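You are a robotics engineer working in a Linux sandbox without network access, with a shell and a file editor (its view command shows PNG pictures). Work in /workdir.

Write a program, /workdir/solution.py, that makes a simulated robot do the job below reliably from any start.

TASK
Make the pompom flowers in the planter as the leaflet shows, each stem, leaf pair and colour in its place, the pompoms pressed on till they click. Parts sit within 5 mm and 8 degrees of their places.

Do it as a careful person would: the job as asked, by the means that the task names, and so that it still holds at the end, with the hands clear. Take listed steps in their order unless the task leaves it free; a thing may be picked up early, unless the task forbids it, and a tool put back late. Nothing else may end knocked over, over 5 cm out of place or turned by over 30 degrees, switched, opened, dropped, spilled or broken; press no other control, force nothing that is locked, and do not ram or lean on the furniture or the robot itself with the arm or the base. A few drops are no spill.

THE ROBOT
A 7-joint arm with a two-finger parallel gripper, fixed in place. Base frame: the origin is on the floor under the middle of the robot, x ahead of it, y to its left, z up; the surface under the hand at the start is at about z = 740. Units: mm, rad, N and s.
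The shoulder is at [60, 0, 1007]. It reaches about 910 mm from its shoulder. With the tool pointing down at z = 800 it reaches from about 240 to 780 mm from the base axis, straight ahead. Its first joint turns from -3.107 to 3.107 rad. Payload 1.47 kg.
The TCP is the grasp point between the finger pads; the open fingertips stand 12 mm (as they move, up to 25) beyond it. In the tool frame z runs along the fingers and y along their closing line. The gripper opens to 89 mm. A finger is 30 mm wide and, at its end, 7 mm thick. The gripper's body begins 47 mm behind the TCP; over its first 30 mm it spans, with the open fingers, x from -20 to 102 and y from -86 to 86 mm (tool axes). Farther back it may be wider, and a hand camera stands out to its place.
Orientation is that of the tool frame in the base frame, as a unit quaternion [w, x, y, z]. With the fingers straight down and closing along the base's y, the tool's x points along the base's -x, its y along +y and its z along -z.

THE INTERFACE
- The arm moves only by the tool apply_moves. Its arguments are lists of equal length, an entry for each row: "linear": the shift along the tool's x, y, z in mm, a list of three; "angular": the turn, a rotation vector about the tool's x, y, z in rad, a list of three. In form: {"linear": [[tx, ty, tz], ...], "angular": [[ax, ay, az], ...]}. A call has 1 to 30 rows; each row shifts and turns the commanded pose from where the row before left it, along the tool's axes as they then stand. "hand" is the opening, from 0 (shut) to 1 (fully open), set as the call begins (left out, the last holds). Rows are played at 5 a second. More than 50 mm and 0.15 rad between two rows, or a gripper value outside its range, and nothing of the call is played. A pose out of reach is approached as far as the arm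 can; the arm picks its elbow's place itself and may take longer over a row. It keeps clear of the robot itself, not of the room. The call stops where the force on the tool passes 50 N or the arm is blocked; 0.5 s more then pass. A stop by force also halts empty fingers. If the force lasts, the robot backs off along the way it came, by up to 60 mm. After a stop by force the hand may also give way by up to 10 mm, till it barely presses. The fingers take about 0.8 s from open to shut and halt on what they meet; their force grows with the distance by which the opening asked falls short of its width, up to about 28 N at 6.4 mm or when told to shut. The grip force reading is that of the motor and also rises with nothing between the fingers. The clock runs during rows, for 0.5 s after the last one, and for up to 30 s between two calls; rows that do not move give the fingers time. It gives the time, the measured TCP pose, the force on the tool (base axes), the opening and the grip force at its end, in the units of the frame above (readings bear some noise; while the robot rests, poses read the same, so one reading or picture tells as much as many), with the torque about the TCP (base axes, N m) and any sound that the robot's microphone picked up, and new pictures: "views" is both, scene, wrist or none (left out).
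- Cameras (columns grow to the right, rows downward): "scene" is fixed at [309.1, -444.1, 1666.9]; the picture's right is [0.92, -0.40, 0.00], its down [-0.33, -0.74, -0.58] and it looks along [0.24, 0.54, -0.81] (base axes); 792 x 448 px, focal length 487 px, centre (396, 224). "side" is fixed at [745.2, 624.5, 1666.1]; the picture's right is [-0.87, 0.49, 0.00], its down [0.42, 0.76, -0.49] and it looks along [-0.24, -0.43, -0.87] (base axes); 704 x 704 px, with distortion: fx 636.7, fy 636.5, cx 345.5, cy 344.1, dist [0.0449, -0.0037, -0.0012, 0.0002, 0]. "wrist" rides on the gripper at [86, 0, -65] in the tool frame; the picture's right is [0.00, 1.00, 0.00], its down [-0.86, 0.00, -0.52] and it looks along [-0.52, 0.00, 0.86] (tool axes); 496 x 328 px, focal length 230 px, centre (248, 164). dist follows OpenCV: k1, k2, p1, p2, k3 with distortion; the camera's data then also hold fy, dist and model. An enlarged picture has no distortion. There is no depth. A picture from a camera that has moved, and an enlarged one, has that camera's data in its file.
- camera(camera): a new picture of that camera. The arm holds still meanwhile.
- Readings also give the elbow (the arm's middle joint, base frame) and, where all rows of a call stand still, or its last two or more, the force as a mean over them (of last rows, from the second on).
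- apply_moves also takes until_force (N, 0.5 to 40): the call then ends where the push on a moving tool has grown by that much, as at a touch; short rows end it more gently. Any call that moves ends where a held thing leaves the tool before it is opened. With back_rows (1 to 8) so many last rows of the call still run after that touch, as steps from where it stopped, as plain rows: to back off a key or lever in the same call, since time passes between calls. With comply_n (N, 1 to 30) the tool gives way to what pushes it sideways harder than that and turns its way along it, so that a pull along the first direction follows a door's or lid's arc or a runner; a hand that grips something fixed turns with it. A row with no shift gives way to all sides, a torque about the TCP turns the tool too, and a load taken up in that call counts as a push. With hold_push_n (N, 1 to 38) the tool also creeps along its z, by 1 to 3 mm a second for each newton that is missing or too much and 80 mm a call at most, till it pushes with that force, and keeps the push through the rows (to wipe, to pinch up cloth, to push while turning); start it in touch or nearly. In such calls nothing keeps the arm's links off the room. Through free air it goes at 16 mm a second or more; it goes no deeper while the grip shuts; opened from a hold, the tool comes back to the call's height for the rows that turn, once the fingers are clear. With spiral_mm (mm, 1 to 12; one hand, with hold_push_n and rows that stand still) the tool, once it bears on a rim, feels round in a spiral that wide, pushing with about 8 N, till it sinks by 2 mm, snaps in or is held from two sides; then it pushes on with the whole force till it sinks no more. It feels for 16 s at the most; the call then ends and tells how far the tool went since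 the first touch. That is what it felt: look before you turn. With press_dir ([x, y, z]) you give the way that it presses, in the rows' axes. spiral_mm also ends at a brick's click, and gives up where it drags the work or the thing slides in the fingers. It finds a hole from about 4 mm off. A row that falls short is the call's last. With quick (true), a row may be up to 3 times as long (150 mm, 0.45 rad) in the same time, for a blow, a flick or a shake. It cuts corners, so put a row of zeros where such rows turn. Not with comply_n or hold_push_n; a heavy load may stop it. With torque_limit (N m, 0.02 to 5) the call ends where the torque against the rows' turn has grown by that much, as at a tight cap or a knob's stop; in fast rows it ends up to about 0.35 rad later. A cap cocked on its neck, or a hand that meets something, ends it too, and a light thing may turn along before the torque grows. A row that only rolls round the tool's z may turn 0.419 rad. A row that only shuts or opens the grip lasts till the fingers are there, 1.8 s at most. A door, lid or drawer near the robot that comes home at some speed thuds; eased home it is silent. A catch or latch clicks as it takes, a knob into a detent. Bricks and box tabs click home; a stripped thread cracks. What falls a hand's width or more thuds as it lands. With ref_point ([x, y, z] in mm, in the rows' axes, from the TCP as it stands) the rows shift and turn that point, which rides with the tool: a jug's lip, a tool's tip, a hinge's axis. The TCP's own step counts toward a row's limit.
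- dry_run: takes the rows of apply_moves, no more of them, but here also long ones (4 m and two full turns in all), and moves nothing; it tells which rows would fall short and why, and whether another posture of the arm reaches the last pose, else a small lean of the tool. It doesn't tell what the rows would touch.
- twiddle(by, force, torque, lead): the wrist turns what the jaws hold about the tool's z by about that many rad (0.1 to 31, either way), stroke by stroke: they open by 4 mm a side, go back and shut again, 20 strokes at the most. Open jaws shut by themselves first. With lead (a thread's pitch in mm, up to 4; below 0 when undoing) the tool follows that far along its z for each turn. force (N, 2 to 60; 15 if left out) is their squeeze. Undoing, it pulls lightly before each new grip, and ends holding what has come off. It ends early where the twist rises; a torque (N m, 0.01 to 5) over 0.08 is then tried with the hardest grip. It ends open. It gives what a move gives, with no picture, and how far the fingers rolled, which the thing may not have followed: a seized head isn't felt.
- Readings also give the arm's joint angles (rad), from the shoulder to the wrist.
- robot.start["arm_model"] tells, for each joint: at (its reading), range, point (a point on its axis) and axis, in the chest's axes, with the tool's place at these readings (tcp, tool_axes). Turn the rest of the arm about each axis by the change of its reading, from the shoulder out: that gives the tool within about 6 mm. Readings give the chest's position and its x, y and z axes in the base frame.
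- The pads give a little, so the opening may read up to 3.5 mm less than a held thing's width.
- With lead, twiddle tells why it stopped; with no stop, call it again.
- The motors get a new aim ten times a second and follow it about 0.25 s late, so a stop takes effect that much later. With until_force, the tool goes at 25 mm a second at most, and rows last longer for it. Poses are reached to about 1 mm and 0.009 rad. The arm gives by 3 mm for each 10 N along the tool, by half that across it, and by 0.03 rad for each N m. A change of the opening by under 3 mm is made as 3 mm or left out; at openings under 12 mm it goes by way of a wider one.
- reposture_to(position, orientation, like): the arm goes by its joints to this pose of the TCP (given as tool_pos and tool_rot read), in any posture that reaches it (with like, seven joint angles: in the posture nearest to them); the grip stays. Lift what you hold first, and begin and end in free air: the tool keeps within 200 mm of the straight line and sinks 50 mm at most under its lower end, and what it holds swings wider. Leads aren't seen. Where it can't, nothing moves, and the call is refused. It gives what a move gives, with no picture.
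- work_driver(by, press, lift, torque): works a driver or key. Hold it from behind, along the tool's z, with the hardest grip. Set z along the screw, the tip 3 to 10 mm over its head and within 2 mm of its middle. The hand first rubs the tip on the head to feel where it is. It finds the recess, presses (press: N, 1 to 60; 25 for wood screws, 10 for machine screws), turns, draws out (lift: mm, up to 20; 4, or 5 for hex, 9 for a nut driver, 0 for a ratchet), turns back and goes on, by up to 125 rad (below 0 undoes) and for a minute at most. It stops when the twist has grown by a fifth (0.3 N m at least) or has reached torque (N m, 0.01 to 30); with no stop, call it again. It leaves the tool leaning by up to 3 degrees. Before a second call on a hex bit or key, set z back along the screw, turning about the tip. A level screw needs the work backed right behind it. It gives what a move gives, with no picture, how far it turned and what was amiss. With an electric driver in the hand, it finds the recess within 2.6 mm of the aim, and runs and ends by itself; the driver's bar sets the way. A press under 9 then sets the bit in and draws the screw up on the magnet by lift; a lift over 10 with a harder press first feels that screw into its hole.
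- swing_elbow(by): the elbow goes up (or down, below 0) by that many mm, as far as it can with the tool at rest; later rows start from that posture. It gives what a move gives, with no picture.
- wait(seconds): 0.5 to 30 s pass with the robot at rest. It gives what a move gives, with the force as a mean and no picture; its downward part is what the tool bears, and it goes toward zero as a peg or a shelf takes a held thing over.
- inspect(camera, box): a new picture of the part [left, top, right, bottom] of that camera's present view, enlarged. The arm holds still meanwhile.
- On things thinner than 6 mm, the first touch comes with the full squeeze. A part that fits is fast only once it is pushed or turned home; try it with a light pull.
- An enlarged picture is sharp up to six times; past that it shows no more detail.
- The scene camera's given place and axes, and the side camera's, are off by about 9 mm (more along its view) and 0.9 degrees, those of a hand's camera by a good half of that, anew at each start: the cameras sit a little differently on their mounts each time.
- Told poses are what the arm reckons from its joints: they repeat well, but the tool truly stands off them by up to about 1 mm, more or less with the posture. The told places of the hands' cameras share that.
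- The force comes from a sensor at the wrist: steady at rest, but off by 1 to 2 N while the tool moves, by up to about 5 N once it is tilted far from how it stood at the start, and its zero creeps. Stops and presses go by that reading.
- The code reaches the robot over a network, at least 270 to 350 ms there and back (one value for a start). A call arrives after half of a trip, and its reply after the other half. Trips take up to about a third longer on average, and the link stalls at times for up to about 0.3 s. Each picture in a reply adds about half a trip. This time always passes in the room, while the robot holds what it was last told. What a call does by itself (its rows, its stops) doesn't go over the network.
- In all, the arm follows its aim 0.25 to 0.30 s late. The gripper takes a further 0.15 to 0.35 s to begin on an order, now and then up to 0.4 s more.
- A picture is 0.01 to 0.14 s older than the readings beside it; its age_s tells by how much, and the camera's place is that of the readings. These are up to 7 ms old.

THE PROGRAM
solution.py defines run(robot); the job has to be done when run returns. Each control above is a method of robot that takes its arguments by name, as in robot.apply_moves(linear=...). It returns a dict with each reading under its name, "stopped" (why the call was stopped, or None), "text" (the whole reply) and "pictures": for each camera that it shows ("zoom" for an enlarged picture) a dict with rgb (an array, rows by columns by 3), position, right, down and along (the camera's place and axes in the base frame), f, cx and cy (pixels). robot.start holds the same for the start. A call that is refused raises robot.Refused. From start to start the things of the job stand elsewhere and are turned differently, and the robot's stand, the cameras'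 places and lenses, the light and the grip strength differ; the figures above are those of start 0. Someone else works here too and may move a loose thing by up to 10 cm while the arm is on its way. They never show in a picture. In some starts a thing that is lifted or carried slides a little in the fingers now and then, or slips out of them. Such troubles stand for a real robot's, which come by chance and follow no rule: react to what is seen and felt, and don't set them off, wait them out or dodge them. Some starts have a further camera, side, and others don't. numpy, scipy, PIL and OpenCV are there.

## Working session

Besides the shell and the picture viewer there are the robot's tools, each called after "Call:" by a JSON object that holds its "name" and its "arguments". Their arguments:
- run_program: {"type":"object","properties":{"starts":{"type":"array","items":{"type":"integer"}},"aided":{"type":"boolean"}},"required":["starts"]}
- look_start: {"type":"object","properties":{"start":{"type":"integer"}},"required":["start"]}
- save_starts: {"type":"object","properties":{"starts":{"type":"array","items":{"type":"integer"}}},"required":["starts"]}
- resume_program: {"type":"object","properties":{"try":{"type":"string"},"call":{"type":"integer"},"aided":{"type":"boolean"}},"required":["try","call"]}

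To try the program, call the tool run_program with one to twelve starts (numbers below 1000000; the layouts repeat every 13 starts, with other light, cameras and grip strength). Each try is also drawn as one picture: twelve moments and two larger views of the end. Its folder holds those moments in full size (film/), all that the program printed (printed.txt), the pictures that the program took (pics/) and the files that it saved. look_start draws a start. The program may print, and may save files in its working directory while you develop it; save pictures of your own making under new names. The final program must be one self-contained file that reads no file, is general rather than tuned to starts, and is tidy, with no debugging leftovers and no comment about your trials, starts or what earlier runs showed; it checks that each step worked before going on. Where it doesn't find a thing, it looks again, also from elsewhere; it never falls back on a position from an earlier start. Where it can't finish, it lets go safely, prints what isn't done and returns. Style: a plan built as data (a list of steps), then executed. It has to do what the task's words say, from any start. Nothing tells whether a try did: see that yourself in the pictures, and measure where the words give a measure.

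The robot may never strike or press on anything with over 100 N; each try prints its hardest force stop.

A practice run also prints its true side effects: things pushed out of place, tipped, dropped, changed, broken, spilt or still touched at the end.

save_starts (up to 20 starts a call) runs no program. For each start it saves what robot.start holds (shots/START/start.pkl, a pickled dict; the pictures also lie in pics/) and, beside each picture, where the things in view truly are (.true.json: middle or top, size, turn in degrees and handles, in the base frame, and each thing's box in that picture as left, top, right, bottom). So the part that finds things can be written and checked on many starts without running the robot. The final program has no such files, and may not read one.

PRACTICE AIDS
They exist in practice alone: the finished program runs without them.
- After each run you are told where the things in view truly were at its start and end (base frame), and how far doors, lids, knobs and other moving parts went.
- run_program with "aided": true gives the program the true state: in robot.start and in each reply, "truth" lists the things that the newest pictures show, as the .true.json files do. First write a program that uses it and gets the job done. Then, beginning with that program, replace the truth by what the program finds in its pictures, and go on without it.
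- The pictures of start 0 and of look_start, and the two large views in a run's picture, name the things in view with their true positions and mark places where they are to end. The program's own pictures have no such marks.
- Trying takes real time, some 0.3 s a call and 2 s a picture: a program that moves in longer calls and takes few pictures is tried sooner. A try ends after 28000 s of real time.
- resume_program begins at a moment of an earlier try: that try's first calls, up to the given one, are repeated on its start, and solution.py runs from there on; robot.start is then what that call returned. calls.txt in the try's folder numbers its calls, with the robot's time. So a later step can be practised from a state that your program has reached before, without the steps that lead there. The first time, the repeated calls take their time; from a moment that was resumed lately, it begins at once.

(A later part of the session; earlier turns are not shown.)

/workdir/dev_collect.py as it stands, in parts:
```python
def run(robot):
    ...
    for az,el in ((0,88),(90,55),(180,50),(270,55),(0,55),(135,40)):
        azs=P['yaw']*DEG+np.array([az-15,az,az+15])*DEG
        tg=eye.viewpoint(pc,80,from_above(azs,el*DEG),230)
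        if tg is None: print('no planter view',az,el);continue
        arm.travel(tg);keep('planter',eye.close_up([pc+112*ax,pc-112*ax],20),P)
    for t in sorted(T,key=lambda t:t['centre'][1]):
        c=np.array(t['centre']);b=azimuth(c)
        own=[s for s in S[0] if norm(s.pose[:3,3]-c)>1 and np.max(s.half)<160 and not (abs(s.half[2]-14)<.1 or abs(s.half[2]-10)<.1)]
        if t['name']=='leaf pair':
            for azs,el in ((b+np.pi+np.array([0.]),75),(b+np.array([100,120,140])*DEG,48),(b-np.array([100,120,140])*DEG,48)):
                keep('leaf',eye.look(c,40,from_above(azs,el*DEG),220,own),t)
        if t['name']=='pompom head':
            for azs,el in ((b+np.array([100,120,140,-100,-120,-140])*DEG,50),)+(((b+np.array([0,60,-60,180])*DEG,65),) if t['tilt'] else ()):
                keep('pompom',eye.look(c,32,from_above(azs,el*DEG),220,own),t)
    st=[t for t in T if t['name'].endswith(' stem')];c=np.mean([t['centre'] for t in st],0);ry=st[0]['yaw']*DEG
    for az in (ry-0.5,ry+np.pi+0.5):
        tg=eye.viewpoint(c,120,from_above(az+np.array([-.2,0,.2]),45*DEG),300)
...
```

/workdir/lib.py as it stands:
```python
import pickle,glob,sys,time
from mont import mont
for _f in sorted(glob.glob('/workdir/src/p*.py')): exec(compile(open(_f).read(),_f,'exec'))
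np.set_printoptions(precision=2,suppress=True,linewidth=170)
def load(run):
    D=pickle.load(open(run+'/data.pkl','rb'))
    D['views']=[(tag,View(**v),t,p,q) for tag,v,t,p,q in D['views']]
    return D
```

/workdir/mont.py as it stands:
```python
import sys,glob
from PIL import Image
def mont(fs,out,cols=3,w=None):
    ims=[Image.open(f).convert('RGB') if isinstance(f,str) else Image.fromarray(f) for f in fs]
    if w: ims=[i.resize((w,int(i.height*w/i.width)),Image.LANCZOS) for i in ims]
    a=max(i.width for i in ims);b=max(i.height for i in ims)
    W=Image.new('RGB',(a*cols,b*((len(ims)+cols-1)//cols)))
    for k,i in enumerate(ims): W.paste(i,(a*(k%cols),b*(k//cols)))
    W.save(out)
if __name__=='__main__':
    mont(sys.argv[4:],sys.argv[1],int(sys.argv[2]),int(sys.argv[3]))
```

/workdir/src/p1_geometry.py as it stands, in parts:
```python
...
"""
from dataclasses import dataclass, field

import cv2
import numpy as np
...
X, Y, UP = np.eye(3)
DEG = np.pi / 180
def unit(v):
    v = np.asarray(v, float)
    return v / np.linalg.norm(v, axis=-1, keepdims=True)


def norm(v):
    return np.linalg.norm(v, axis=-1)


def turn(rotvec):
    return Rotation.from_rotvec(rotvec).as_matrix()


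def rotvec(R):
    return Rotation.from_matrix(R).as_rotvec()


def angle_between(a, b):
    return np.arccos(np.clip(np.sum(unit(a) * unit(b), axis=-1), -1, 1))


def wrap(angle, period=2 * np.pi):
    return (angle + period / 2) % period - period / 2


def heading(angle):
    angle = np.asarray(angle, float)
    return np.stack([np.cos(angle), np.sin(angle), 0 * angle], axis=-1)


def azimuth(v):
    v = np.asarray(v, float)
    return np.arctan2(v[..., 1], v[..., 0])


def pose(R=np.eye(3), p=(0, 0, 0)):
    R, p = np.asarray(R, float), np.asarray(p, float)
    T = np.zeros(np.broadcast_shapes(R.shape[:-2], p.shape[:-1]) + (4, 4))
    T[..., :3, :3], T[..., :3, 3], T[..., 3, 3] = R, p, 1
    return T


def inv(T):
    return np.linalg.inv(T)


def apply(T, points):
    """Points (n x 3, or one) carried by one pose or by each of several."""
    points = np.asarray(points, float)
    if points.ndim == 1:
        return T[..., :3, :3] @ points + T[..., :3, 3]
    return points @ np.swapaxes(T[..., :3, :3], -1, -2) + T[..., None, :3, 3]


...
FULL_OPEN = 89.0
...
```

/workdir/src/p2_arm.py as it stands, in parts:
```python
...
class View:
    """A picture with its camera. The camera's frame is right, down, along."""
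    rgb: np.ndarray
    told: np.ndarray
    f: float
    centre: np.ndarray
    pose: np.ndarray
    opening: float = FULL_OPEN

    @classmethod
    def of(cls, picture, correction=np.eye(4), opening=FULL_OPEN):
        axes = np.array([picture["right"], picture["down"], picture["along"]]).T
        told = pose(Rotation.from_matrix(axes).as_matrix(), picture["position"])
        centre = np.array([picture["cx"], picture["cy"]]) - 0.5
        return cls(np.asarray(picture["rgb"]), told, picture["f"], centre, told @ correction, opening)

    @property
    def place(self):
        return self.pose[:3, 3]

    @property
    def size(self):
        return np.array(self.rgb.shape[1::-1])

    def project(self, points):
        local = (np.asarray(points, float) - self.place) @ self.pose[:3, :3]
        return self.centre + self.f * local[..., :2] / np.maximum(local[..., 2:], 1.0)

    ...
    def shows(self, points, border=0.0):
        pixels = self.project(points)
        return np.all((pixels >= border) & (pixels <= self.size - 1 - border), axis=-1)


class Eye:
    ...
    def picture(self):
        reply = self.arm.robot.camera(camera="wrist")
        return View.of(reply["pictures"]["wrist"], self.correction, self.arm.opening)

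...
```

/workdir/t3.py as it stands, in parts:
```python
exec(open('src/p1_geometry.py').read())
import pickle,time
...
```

View /workdir/v/a.png

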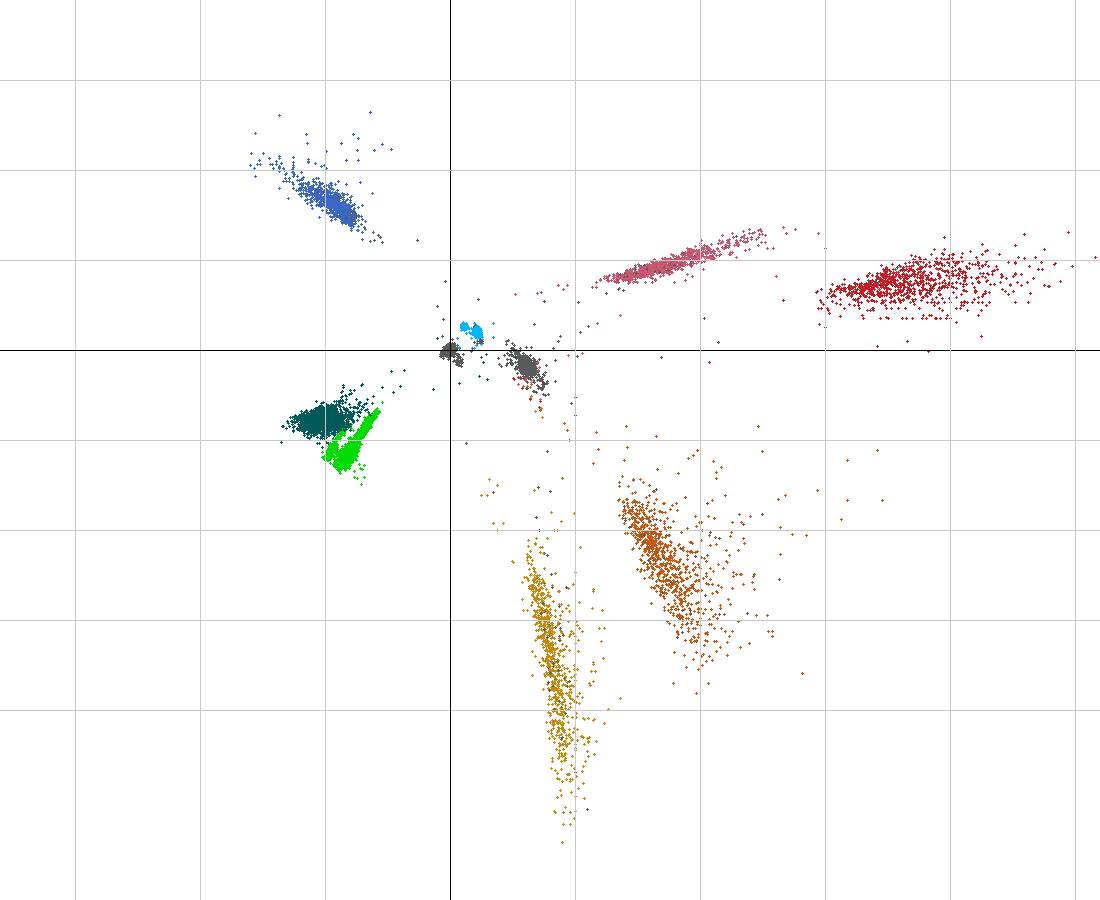

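```bash
cd /workdir
cat > src/p4_fitting.py <<'EOF'


# ---------------------------------------------------------------- fitting shapes to pictures

def outline(view, T, pieces, spacing):
    """Points (the shape's frame) about spacing mm apart on the silhouette of a shape made of
    convex pieces, and the silhouette's outward normals in the picture."""
    hulls = []
    for piece in pieces:
        pixels = view.project(apply(T, piece))
        order = cv2.convexHull(pixels.astype(np.float32), returnPoints=False)[:, 0]
        edges = np.roll(pixels[order], -1, 0) - pixels[order]
        lengths = norm(edges) + 1e-9
        hulls.append((piece[order], pixels[order], lengths, edges[:, ::-1] * [1, -1] / lengths[:, None]))
    step = spacing * view.scale(T[:3, 3])
    points, normals = [], []
    for i, (corners, _, lengths, outward) in enumerate(hulls):
        ends = np.cumsum(lengths)
        marks = np.arange(step / 2, ends[-1], step)
        k = np.searchsorted(ends, marks)
        share = 1 - (ends[k] - marks) / lengths[k]
        spots = corners[k] + share[:, None] * (corners[(k + 1) % len(corners)] - corners[k])
        pixels = view.project(apply(T, spots))
        free = np.ones(len(spots), bool)
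        for j, (_, rim, _, rim_normals) in enumerate(hulls):
            if j != i:
                free &= (pixels @ rim_normals.T - np.sum(rim * rim_normals, 1)).max(1) > 0.1 * step
        points.append(spots[free])
        normals.append(outward[k][free])
    return np.vstack(points), np.vstack(normals)


def sample(image, pixels):
    pixels = pixels.astype(np.float32)
    return cv2.remap(image, pixels[..., 0], pixels[..., 1], cv2.INTER_LINEAR, borderMode=cv2.BORDER_REPLICATE)


def edge_offsets(view, mask, pixels, normals, reach):
    """How far along each normal the nearest way out of the mask lies (NaN: none within reach)."""
    steps = np.arange(-int(reach) - 1, int(reach) + 2.0)
    inside = sample(mask, pixels[:, None] + steps[:, None] * normals[:, None]) > 0.5
    middles = steps[:-1] + 0.5
    away = np.where(inside[:, :-1] & ~inside[:, 1:], np.abs(middles), np.inf)
    rough = middles[away.argmin(1)]
    fine = np.arange(-2.5, 3.0, 0.5)
    colours = sample(view.smooth, pixels[:, None] + (rough[:, None] + fine)[..., None] * normals[:, None])
    change = np.maximum(0, np.einsum("nkc,nc->nk", np.diff(colours, axis=1), colours[:, -1] - colours[:, 0]))
    weights = change ** 2 + 1e-9
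    offsets = rough + weights @ (fine[:-1] + 0.25) / weights.sum(1)
    return np.where(np.isfinite(away.min(1)), offsets, np.nan)


@dataclass
class Fit:
    pose: np.ndarray
    share: float    # of the outline that lies on an edge in the pictures


def fit_shape(sights, pieces, T, reach=6.0, trust=(20, 20, 20, 1, 1, 1), spacing=1.5, band=0.5, rounds=14):
    """Moves a shape from the pose T till its outline lies on the masks' edges.

    sights: (view, mask) pairs. trust: how far T may be off, along and about the shape's own axes."""
    first, stiffness = T, np.diag(np.asarray(trust, float) ** -2)
    for turn_no in range(rounds + 1):
        width = max(band, reach * 0.65 ** turn_no)
        rows, misses, total = [np.zeros((0, 6))], [np.zeros(0)], 0
        for view, mask in sights:
            points, normals = outline(view, T, pieces, spacing)
            shown = view.shows(apply(T, points), 2)
            points, normals = points[shown], normals[shown]
            if not len(points):
                continue
            world = apply(T, points)
            pixels, scale = view.project(world), view.scale(world)
            offsets = edge_offsets(view, mask, pixels, normals, 2 * width * scale.mean() + 1) / scale
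            flat = np.sum(normals * (pixels - view.centre), 1, keepdims=True) / view.f
            outward = np.hstack([normals, -flat]) @ view.pose[:3, :3].T @ T[:3, :3]
            found = np.isfinite(offsets)
            rows.append(np.hstack([outward, np.cross(points, outward)])[found])
            misses.append(offsets[found])
            total += len(points)
        J, miss = np.vstack(rows), np.concatenate(misses)
        if turn_no == rounds:
            return Fit(T, np.sum(np.abs(miss) < 1.5 * band) / max(total, 20))
        weights = spacing / 3 / width ** 2 / (1 + (2 * miss / width) ** 2)
        back = inv(T) @ first
        pull = stiffness @ np.r_[back[:3, 3], rotvec(back[:3, :3])]
        step = np.linalg.solve(J.T @ (J * weights[:, None]) + stiffness, J.T @ (weights * miss) + pull)
        T = T @ pose(turn(step[3:]), step[:3])
EOF
python3 - <<'EOF'
s=open('src/p2_arm.py').read()
s=s.replace('''    pose: np.ndarray
    opening: float = FULL_OPEN

    @classmethod
    def of(cls, picture, correction=np.eye(4), opening=FULL_OPEN):''','''    pose: np.ndarray

    @classmethod
    def of(cls, picture, correction=np.eye(4)):''').replace("told @ correction, opening)","told @ correction)").replace(", self.correction, self.arm.opening)",", self.correction)")
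s=s.replace('''    @property
    def place(self):''','''    @cached_property
    def smooth(self):
        return cv2.GaussianBlur(self.rgb.astype(np.float32), (0, 0), 0.8)

    @property
    def place(self):''')
open('src/p2_arm.py','w').write(s)
s=open('src/p1_geometry.py').read()
s=s.replace("from dataclasses import dataclass, field\n","from dataclasses import dataclass, field\nfrom functools import cached_property\n")
open('src/p1_geometry.py','w').write(s)
s=open('lib.py').read()
s=s.replace("View(**v)","View(**{k:x for k,x in v.items() if k in('rgb','told','f','centre','pose')})").replace("    return D","""    import os
    if os.path.exists(run+'/C.pkl'):
        D['C']=pickle.load(open(run+'/C.pkl','rb'))
        for v in D['views']: v[1].pose=v[1].told@D['C']
    return D
RUNS=sorted(glob.glob('runs/009_start*'))+['runs/008_start9']
def draw(v,T,pieces,k=2,col=(255,0,0),im=None):
    if im is None: im=cv2.resize(v.rgb,None,fx=k,fy=k,interpolation=cv2.INTER_CUBIC)
    p,n=outline(v,T,pieces,0.8)
    for u in (v.project(apply(T,p))+.5)*k-.5: cv2.circle(im,tuple(int(round(a)) for a in u),1,col,-1)
    return im""")
open('lib.py','w').write(s)
EOF
cat > t6.py <<'EOF'
exec(open('lib.py').read())
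def chroma(v):
    c=np.log(v.smooth+4);return np.stack([c[...,0]-c[...,1],c[...,2]-c[...,1]],-1)
def lathe(profile,n=24):
    a=heading(np.arange(n)*2*np.pi/n)
    return np.vstack([r*a+z*UP for r,z in profile])
def leaf(p):
    r0,r1,r2,z1,z2,h,x0,z0,pitch,L,th=p[:11];w=p[11:]
    hub=lathe([(r0,0),(r1,z1),(r2,z2),(r2,h-z2),(r1,h-z1),(r0,h)])
    s=np.array([0,.07,.15,.25,.35,.47,.6,.73,.87,1])*L
    b=np.array([[a,sg*ww,t*th/2] for a,ww in zip(s,w) for sg in(-1,1) for t in(-1,1)])
    b=b@turn(-pitch*Y).T+[x0,0,z0]
    return [hub,b,b*[-1,-1,1]]
p=np.array([6.5,7.7,8.3,1.2,4,14,7.5,7,0.44,29,2.4,1.5,4,6,7.5,8,7.6,6.5,4.8,2.6,.2])
items=[]
for r in RUNS:
    D=load(r)
    tab=np.median(np.concatenate([chroma(v)[:200,100:400].reshape(-1,2) for tag,v,*_ in D['views'] if tag=='survey']),0)
    for t in D['truth']:
        if t['name']!='leaf pair' or t['tilt'] not in (0,89): continue
        S=[(v,((tab-chroma(v)).min(-1)>0.17).astype(np.float32)) for tag,v,tt,*_ in D['views'] if tag=='leaf' and tt['centre']==t['centre']]
        if len(S)<3: continue
        best=None
        for roll in ((0,) if t['tilt']==0 else (89,-89)):
            R=turn(UP*t['yaw']*DEG)@turn(X*roll*DEG)
            f=fit_shape(S,leaf(p),pose(R,t['centre']-R@[0,0,10.5]),reach=3)
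            if best is None or f.share>best.share: best=f
        items.append([S,best.pose,t])
print(len(items))
for it in range(4):
    # alternate: edge points -> shape params (per-view pose free via small refit)
    obs=[]
    for item in items:
        S,T,t=item
        f=fit_shape(S,leaf(p),T,reach=1.5,rounds=6);item[1]=f.pose
        for v,m in S:
            g=fit_shape([(v,m)],leaf(p),f.pose,reach=0.7,rounds=3,trust=(.3,.3,.3,.002,.002,.002))
            pts,n=outline(v,g.pose,leaf(p),1.5);u=v.project(apply(g.pose,pts));o=edge_offsets(v,m,u,n,6);k=np.isfinite(o)
            obs.append((v,g.pose,(u+o[:,None]*n)[k]))
    def res(q):
        e=[];P=leaf(q)
        for v,T,u in obs:
            d=[]
            for piece in P:
                px=v.project(apply(T,piece));px=px[cv2.convexHull(px.astype(np.float32),returnPoints=False)[:,0]]
                ed=np.roll(px,-1,0)-px;nn=unit(ed[:,::-1]*[1,-1]+1e-12)
                d.append((u@nn.T-np.sum(px*nn,1)).max(1))
            e.append(np.min(d,0)/v.scale(T[:3,3]))
        return np.r_[np.concatenate(e),0.3*(q-p)]
    s=least_squares(res,p,loss='soft_l1',f_scale=0.1,diff_step=1e-3,max_nfev=6);p=s.x
    print(p,np.median(np.abs(s.fun)))
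P=leaf(p);A=np.vstack(P);print(A.min(0),A.max(0))
for S,T,t in items[::2]:
    print(apply(T,[0,0,10.5])-t['centre'],'%.1f %.1f'%(wrap(azimuth(T[:3,0])-t['yaw']*DEG,np.pi)/DEG,angle_between(T[:3,2],UP)/DEG-t['tilt']),'%.2f'%fit_shape(S,P,T,reach=.5,rounds=1).share,end=' | ')
side=[i for i in items if i[2]['tilt']][0]
mont([draw(v,T,P,1.5) for S,T,t in (items[0],side) for v,m in S[:2]],'v/a.png',2)
EOF
time python3 t6.py
```

```text
28
[ 6.85  8.    8.51  1.41  3.56 14.21  7.75  5.94  0.5  28.66  2.77  1.55  4.09  5.94  7.51  8.32  8.51  7.45  5.49  2.79 -0.35] 0.13707538827986837
[ 6.99  8.24  8.48  1.78  2.72 14.08  8.18  6.37  0.49 28.24  2.79  2.27  4.48  6.23  7.66  8.38  8.34  7.28  5.39  2.75 -0.01] 0.06526278799435961
[ 6.98  8.06  8.48  1.47  2.63 14.09  8.36  6.47  0.49 28.03  2.8   2.5   4.66  6.34  7.71  8.4   8.32  7.25  5.36  2.73 -0.  ] 0.06250493277055486
[ 6.99  8.09  8.48  1.51  2.64 14.09  8.36  6.47  0.49 28.01  2.8   2.51  4.64  6.33  7.71  8.4   8.32  7.25  5.37  2.75 -0.04] 0.0631773425199224
[-33.75  -8.48   0.  ] [33.75  8.48 20.83]
[-0.24  1.36 -0.24] 0.1 0.0 0.98 | [-0.24  0.66 -0.04] 0.5 0.3 0.98 | [-0.27 -0.14  0.48] 0.3 0.2 0.98 | [-0.42  0.14  0.41] -0.3 0.5 0.96 | [ 1.55  1.23 -0.29] -0.2 0.1 0.98 | [-0.88 -0.33  0.26] 0.4 0.3 0.97 | [-0.77  0.26  0.44] -0.3 0.2 0.98 | [ 0.63 -1.17  0.1 ] -0.7 0.3 0.98 | [ 0.98  0.58 -0.36] 0.2 0.6 0.98 | [ 0.59  0.98 -0.58] 0.3 0.5 0.99 | [1.14 0.55 0.5 ] 0.3 0.3 0.99 | [0.71 0.29 0.03] 0.3 0.1 0.95 | [-2.22  1.16 -0.14] 0.1 0.2 0.95 | [0.74 0.45 0.48] 0.0 0.5 0.99 | 
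real	0m16.165s
user	0m15.458s
sys	0m0.249s
```

View /workdir/v/a.png

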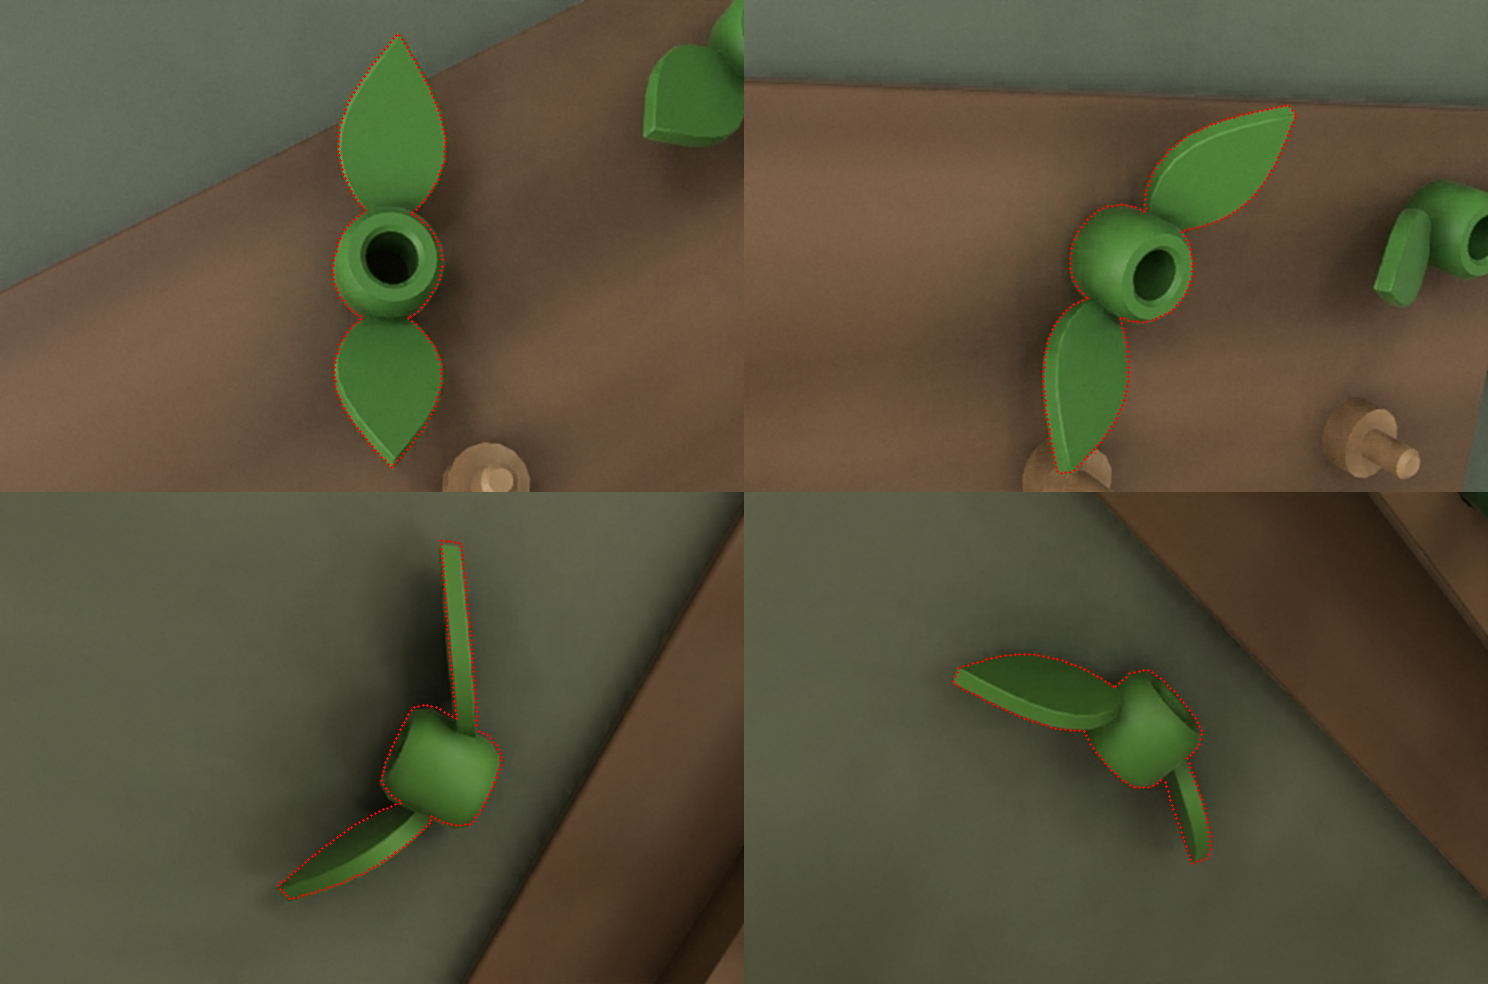

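```bash
cd /workdir && ls && wc -l src/*.py && cat src/p1_geometry.py
```

```text
dev_collect.py
dev_common.py
explore_head.py
lib.py
mont.py
pics
runs
shots
solution.py
src
start0
t1.py
t2.py
t3.py
t4.py
t5.py
t6.py
v
  244 src/p1_geometry.py
  257 src/p2_arm.py
   89 src/p4_fitting.py
  590 total
"""Builds the pompom flowers of the leaflet in the planter.

Everything is found with the hand camera, which is first calibrated on the planter's holes.
Units are mm, rad and N; poses are 4 x 4 matrices in the base frame unless said otherwise.
"""
from dataclasses import dataclass, field
from functools import cached_property

import cv2
import numpy as np
from scipy import ndimage
from scipy.optimize import least_squares
from scipy.spatial.transform import Rotation

# ---------------------------------------------------------------- geometry

X, Y, UP = np.eye(3)
DEG = np.pi / 180


def unit(v):
    v = np.asarray(v, float)
    return v / np.linalg.norm(v, axis=-1, keepdims=True)


def norm(v):
    return np.linalg.norm(v, axis=-1)


def turn(rotvec):
    return Rotation.from_rotvec(rotvec).as_matrix()


def rotvec(R):
    return Rotation.from_matrix(R).as_rotvec()


def angle_between(a, b):
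    return np.arccos(np.clip(np.sum(unit(a) * unit(b), axis=-1), -1, 1))


def wrap(angle, period=2 * np.pi):
    return (angle + period / 2) % period - period / 2


def heading(angle):
    angle = np.asarray(angle, float)
    return np.stack([np.cos(angle), np.sin(angle), 0 * angle], axis=-1)


def azimuth(v):
    v = np.asarray(v, float)
    return np.arctan2(v[..., 1], v[..., 0])


def pose(R=np.eye(3), p=(0, 0, 0)):
    R, p = np.asarray(R, float), np.asarray(p, float)
    T = np.zeros(np.broadcast_shapes(R.shape[:-2], p.shape[:-1]) + (4, 4))
    T[..., :3, :3], T[..., :3, 3], T[..., 3, 3] = R, p, 1
    return T


def inv(T):
    return np.linalg.inv(T)


def apply(T, points):
    """Points (n x 3, or one) carried by one pose or by each of several."""
    points = np.asarray(points, float)
    if points.ndim == 1:
        return T[..., :3, :3] @ points + T[..., :3, 3]
    return points @ np.swapaxes(T[..., :3, :3], -1, -2) + T[..., None, :3, 3]


def shifted(T, by):
    T = T.copy()
    T[..., :3, 3] += by
    return T


def nudged(T, step):
    """T shifted by step[:3] and turned about its own origin by step[3:], both in outer axes."""
    return pose(turn(step[3:6]) @ T[:3, :3], T[:3, 3] + step[:3])


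def swing(a, b):
    """The least turn that takes direction a to direction b."""
    axis = np.cross(unit(a), unit(b))
    if norm(axis) < 1e-9:
        axis = np.cross(a, X if abs(unit(a)[0]) < 0.9 else Y)
    return turn(unit(axis) * angle_between(a, b))


def between(A, B, count):
    """count poses on the straight way from A (left out) to B."""
    s = np.arange(1, count + 1)[:, None] / count
    R = A[:3, :3] @ turn(s * rotvec(A[:3, :3].T @ B[:3, :3]))
    return pose(R, A[:3, 3] + s * (B[:3, 3] - A[:3, 3]))


def hand_down(spin, lean=(0, 0, 0)):
    """Tool axes with the fingers down and the camera's side towards azimuth spin, then leant."""
    return turn(lean) @ turn(np.multiply.outer(spin, UP)) @ np.diag([1.0, -1.0, -1.0])


class Trouble(Exception):
    """An attempt went wrong; the text says how."""


# ---------------------------------------------------------------- the arm's kinematics

class Kinematics:
    """Forward and inverse kinematics, for many postures at once."""

    def __init__(self, start):
        model = start["arm_model"]
        self.at = np.array(model["at"])
        self.points = np.array(model["point"]) + start["chest position"]
        self.axes = unit(model["axis"])
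        axes = Rotation.from_matrix(np.array(model["tool_axes"]).T).as_matrix()
        self.tool = pose(axes, np.add(model["tcp"], start["chest position"]))
        self.shoulder = self.points[0]
        # Postures are kept off the joints' ends, the stretched elbow and the overturned wrist.
        self.low = np.array([-2.4, -1.7, -1.6, 0.52, -2.0, -0.3, -2.8])
        self.high = np.array([2.4, 1.75, 1.6, 2.85, 2.0, 2.75, 2.8])

    def forward(self, q):
        """Tool poses, and each joint's point and axis."""
        q = np.atleast_2d(q)
        T = pose(p=np.zeros((len(q), 3)))
        points, axes = [], []
        for j in range(7):
            points.append(apply(T, self.points[j]))
            axes.append(T[:, :3, :3] @ self.axes[j])
            R = turn(np.outer(q[:, j] - self.at[j], self.axes[j]))
            T = T @ pose(R, self.points[j] - R @ self.points[j])
        return T @ self.tool, np.stack(points, 1), np.stack(axes, 1)

    def inverse(self, targets, seed=None):
        """Elbow-up postures for the target poses, and which of them are good."""
        targets = targets.reshape(-1, 4, 4)
        if seed is None:
            bearing = azimuth(apply(targets, [0, 0, -200]) - self.shoulder)
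            q = np.tile([0, 0.3, 0, 1.6, 0, 1.25, 0.0], (len(targets), 1))
            upright = targets[:, :3, 0] - targets[:, :3, 2] * (
                targets[:, 2, 0] / (targets[:, 2, 2] - 1.001))[:, None]
            q[:, 0], q[:, 6] = bearing, wrap(bearing - azimuth(upright))
        else:
            q = np.broadcast_to(seed, (len(targets), 7)).copy()
        for _ in range(22):
            T, points, axes = self.forward(q)
            miss = np.hstack([(targets[:, :3, 3] - T[:, :3, 3]) / 300,
                              rotvec(targets[:, :3, :3] @ np.swapaxes(T[:, :3, :3], 1, 2))])
            J = np.concatenate([np.cross(axes, T[:, None, :3, 3] - points) / 300, axes], 2)
            J_t, J = J, np.swapaxes(J, 1, 2)
            rest = np.zeros_like(q)
            rest[:, 2] = -0.3 * q[:, 2]
            rhs = miss[..., None] - J @ rest[..., None]
            step = (J_t @ np.linalg.solve(J @ J_t + 1e-3 * np.eye(6), rhs))[..., 0] + rest
            q += step / np.maximum(1, np.abs(step).max(1, keepdims=True) / 0.4)
            q[:, 3] = np.maximum(q[:, 3], 0.45)
        if seed is None:
            q[:, 6] = wrap(q[:, 6])
        return q, (norm(miss) < 0.004) & self.allowed(q)

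    def allowed(self, q):
        return np.all((q > self.low) & (q < self.high), axis=-1)

    def balls(self, q):
        """Centres and radii of balls that cover the wrist and the forearm."""
        _, points, axes = self.forward(q)
        elbow, wrist, flange = points[:, 3], points[:, 5], points[:, 6]
        knuckle = flange - 90 * axes[:, 6]
        centres = [flange - 40 * axes[:, 6], knuckle, wrist, (wrist + knuckle) / 2]
        centres += [wrist + s * (elbow - wrist) for s in (0.2, 0.4, 0.6, 0.8, 1.0)]
        return np.stack(centres, 1), np.array([50, 60, 80, 80, 75, 75, 80, 90, 100.0])


# ---------------------------------------------------------------- shapes, for keeping clear

FULL_OPEN = 89.0


def fingertip(opening):
    """How far the fingertips stand beyond the TCP at an opening."""
    return np.sqrt(55.0 ** 2 - (35.5 - (FULL_OPEN - opening) / 2) ** 2) - 30.0


def grid(xs, ys, zs, radius):
    return np.stack(np.meshgrid(xs, ys, zs, [radius]), -1).reshape(-1, 4)


def finger_balls(opening):
    """Balls (x, y, z, radius; tool frame) over both fingers."""
    y, tip = opening / 2, fingertip(opening)
    across = np.linspace(-14.5, 14.5, 7)
    one = np.vstack([grid(across, [y + 1, y + 6], [tip - 1], 1),
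                     grid(across, [y + 3.5], tip - np.array([6, 12, 19, 26, 33]), 3.5),
                     grid([-5, 5], [y + 8], tip - np.array([12, 20, 28, 36]), 4.5)])
    return np.vstack([one, one * [1, -1, 1, 1]])


def body_balls(opening):
    """Balls over the fingers' links, the gripper's body and the camera, with some room to spare."""
    y, tip = opening / 2, fingertip(opening)
    link = np.vstack([grid([-8, 8], [y + 8], [tip - 43], 11), grid([-7, 7], [y + 24], [tip - 58], 13),
                      grid([0], [y + 33], [tip - 73], 16), grid([0], [y + 18], [tip - 90], 16)])
    return np.vstack([
        link, link * [1, -1, 1, 1],
        grid([-12, 0, 12], np.linspace(-42, 42, 7), [-57], 14),
        grid([-10, 10], np.linspace(-36, 36, 5), [-80], 22),
        grid([-7, 7], [-26, 0, 26], [-108, -138], 34), grid([0], [0], [-175], 58),
        grid([-41], [0], [-96, -113], 22),
        [[89, 0, -72, 24], [70, 0, -92, 14], [55, 0, -108, 14]]])


def hand_balls(opening):
    return np.vstack([finger_balls(opening), body_balls(opening)])


@dataclass
class Solid:
    """A box with rounded edges: a ball, a rod or a slab, by its sizes."""
    pose: np.ndarray
    half: tuple
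    radius: float = 0.0

    def distance(self, points):
        outside = np.abs((points - self.pose[:3, 3]) @ self.pose[:3, :3]) - self.half
        return norm(np.maximum(outside, 0)) + np.minimum(outside.max(-1), 0) - self.radius


def clearance(poses, balls, solids, enough=30.0):
    """For each pose, the least gap (up to enough) between the balls that ride on it and the solids."""
    poses = poses.reshape(-1, 4, 4)
    gaps = np.full(len(poses), enough)
    middle = (balls[:, :3].min(0) + balls[:, :3].max(0)) / 2
    extent = (norm(balls[:, :3] - middle) + balls[:, 3]).max()
    centres, middles = apply(poses, balls[:, :3]), apply(poses, middle)
    for solid in solids:
        near = solid.distance(middles) < extent + gaps
        if near.any():
            gaps[near] = np.minimum(gaps[near], (solid.distance(centres[near]) - balls[:, 3]).min(1))
    return gaps
```

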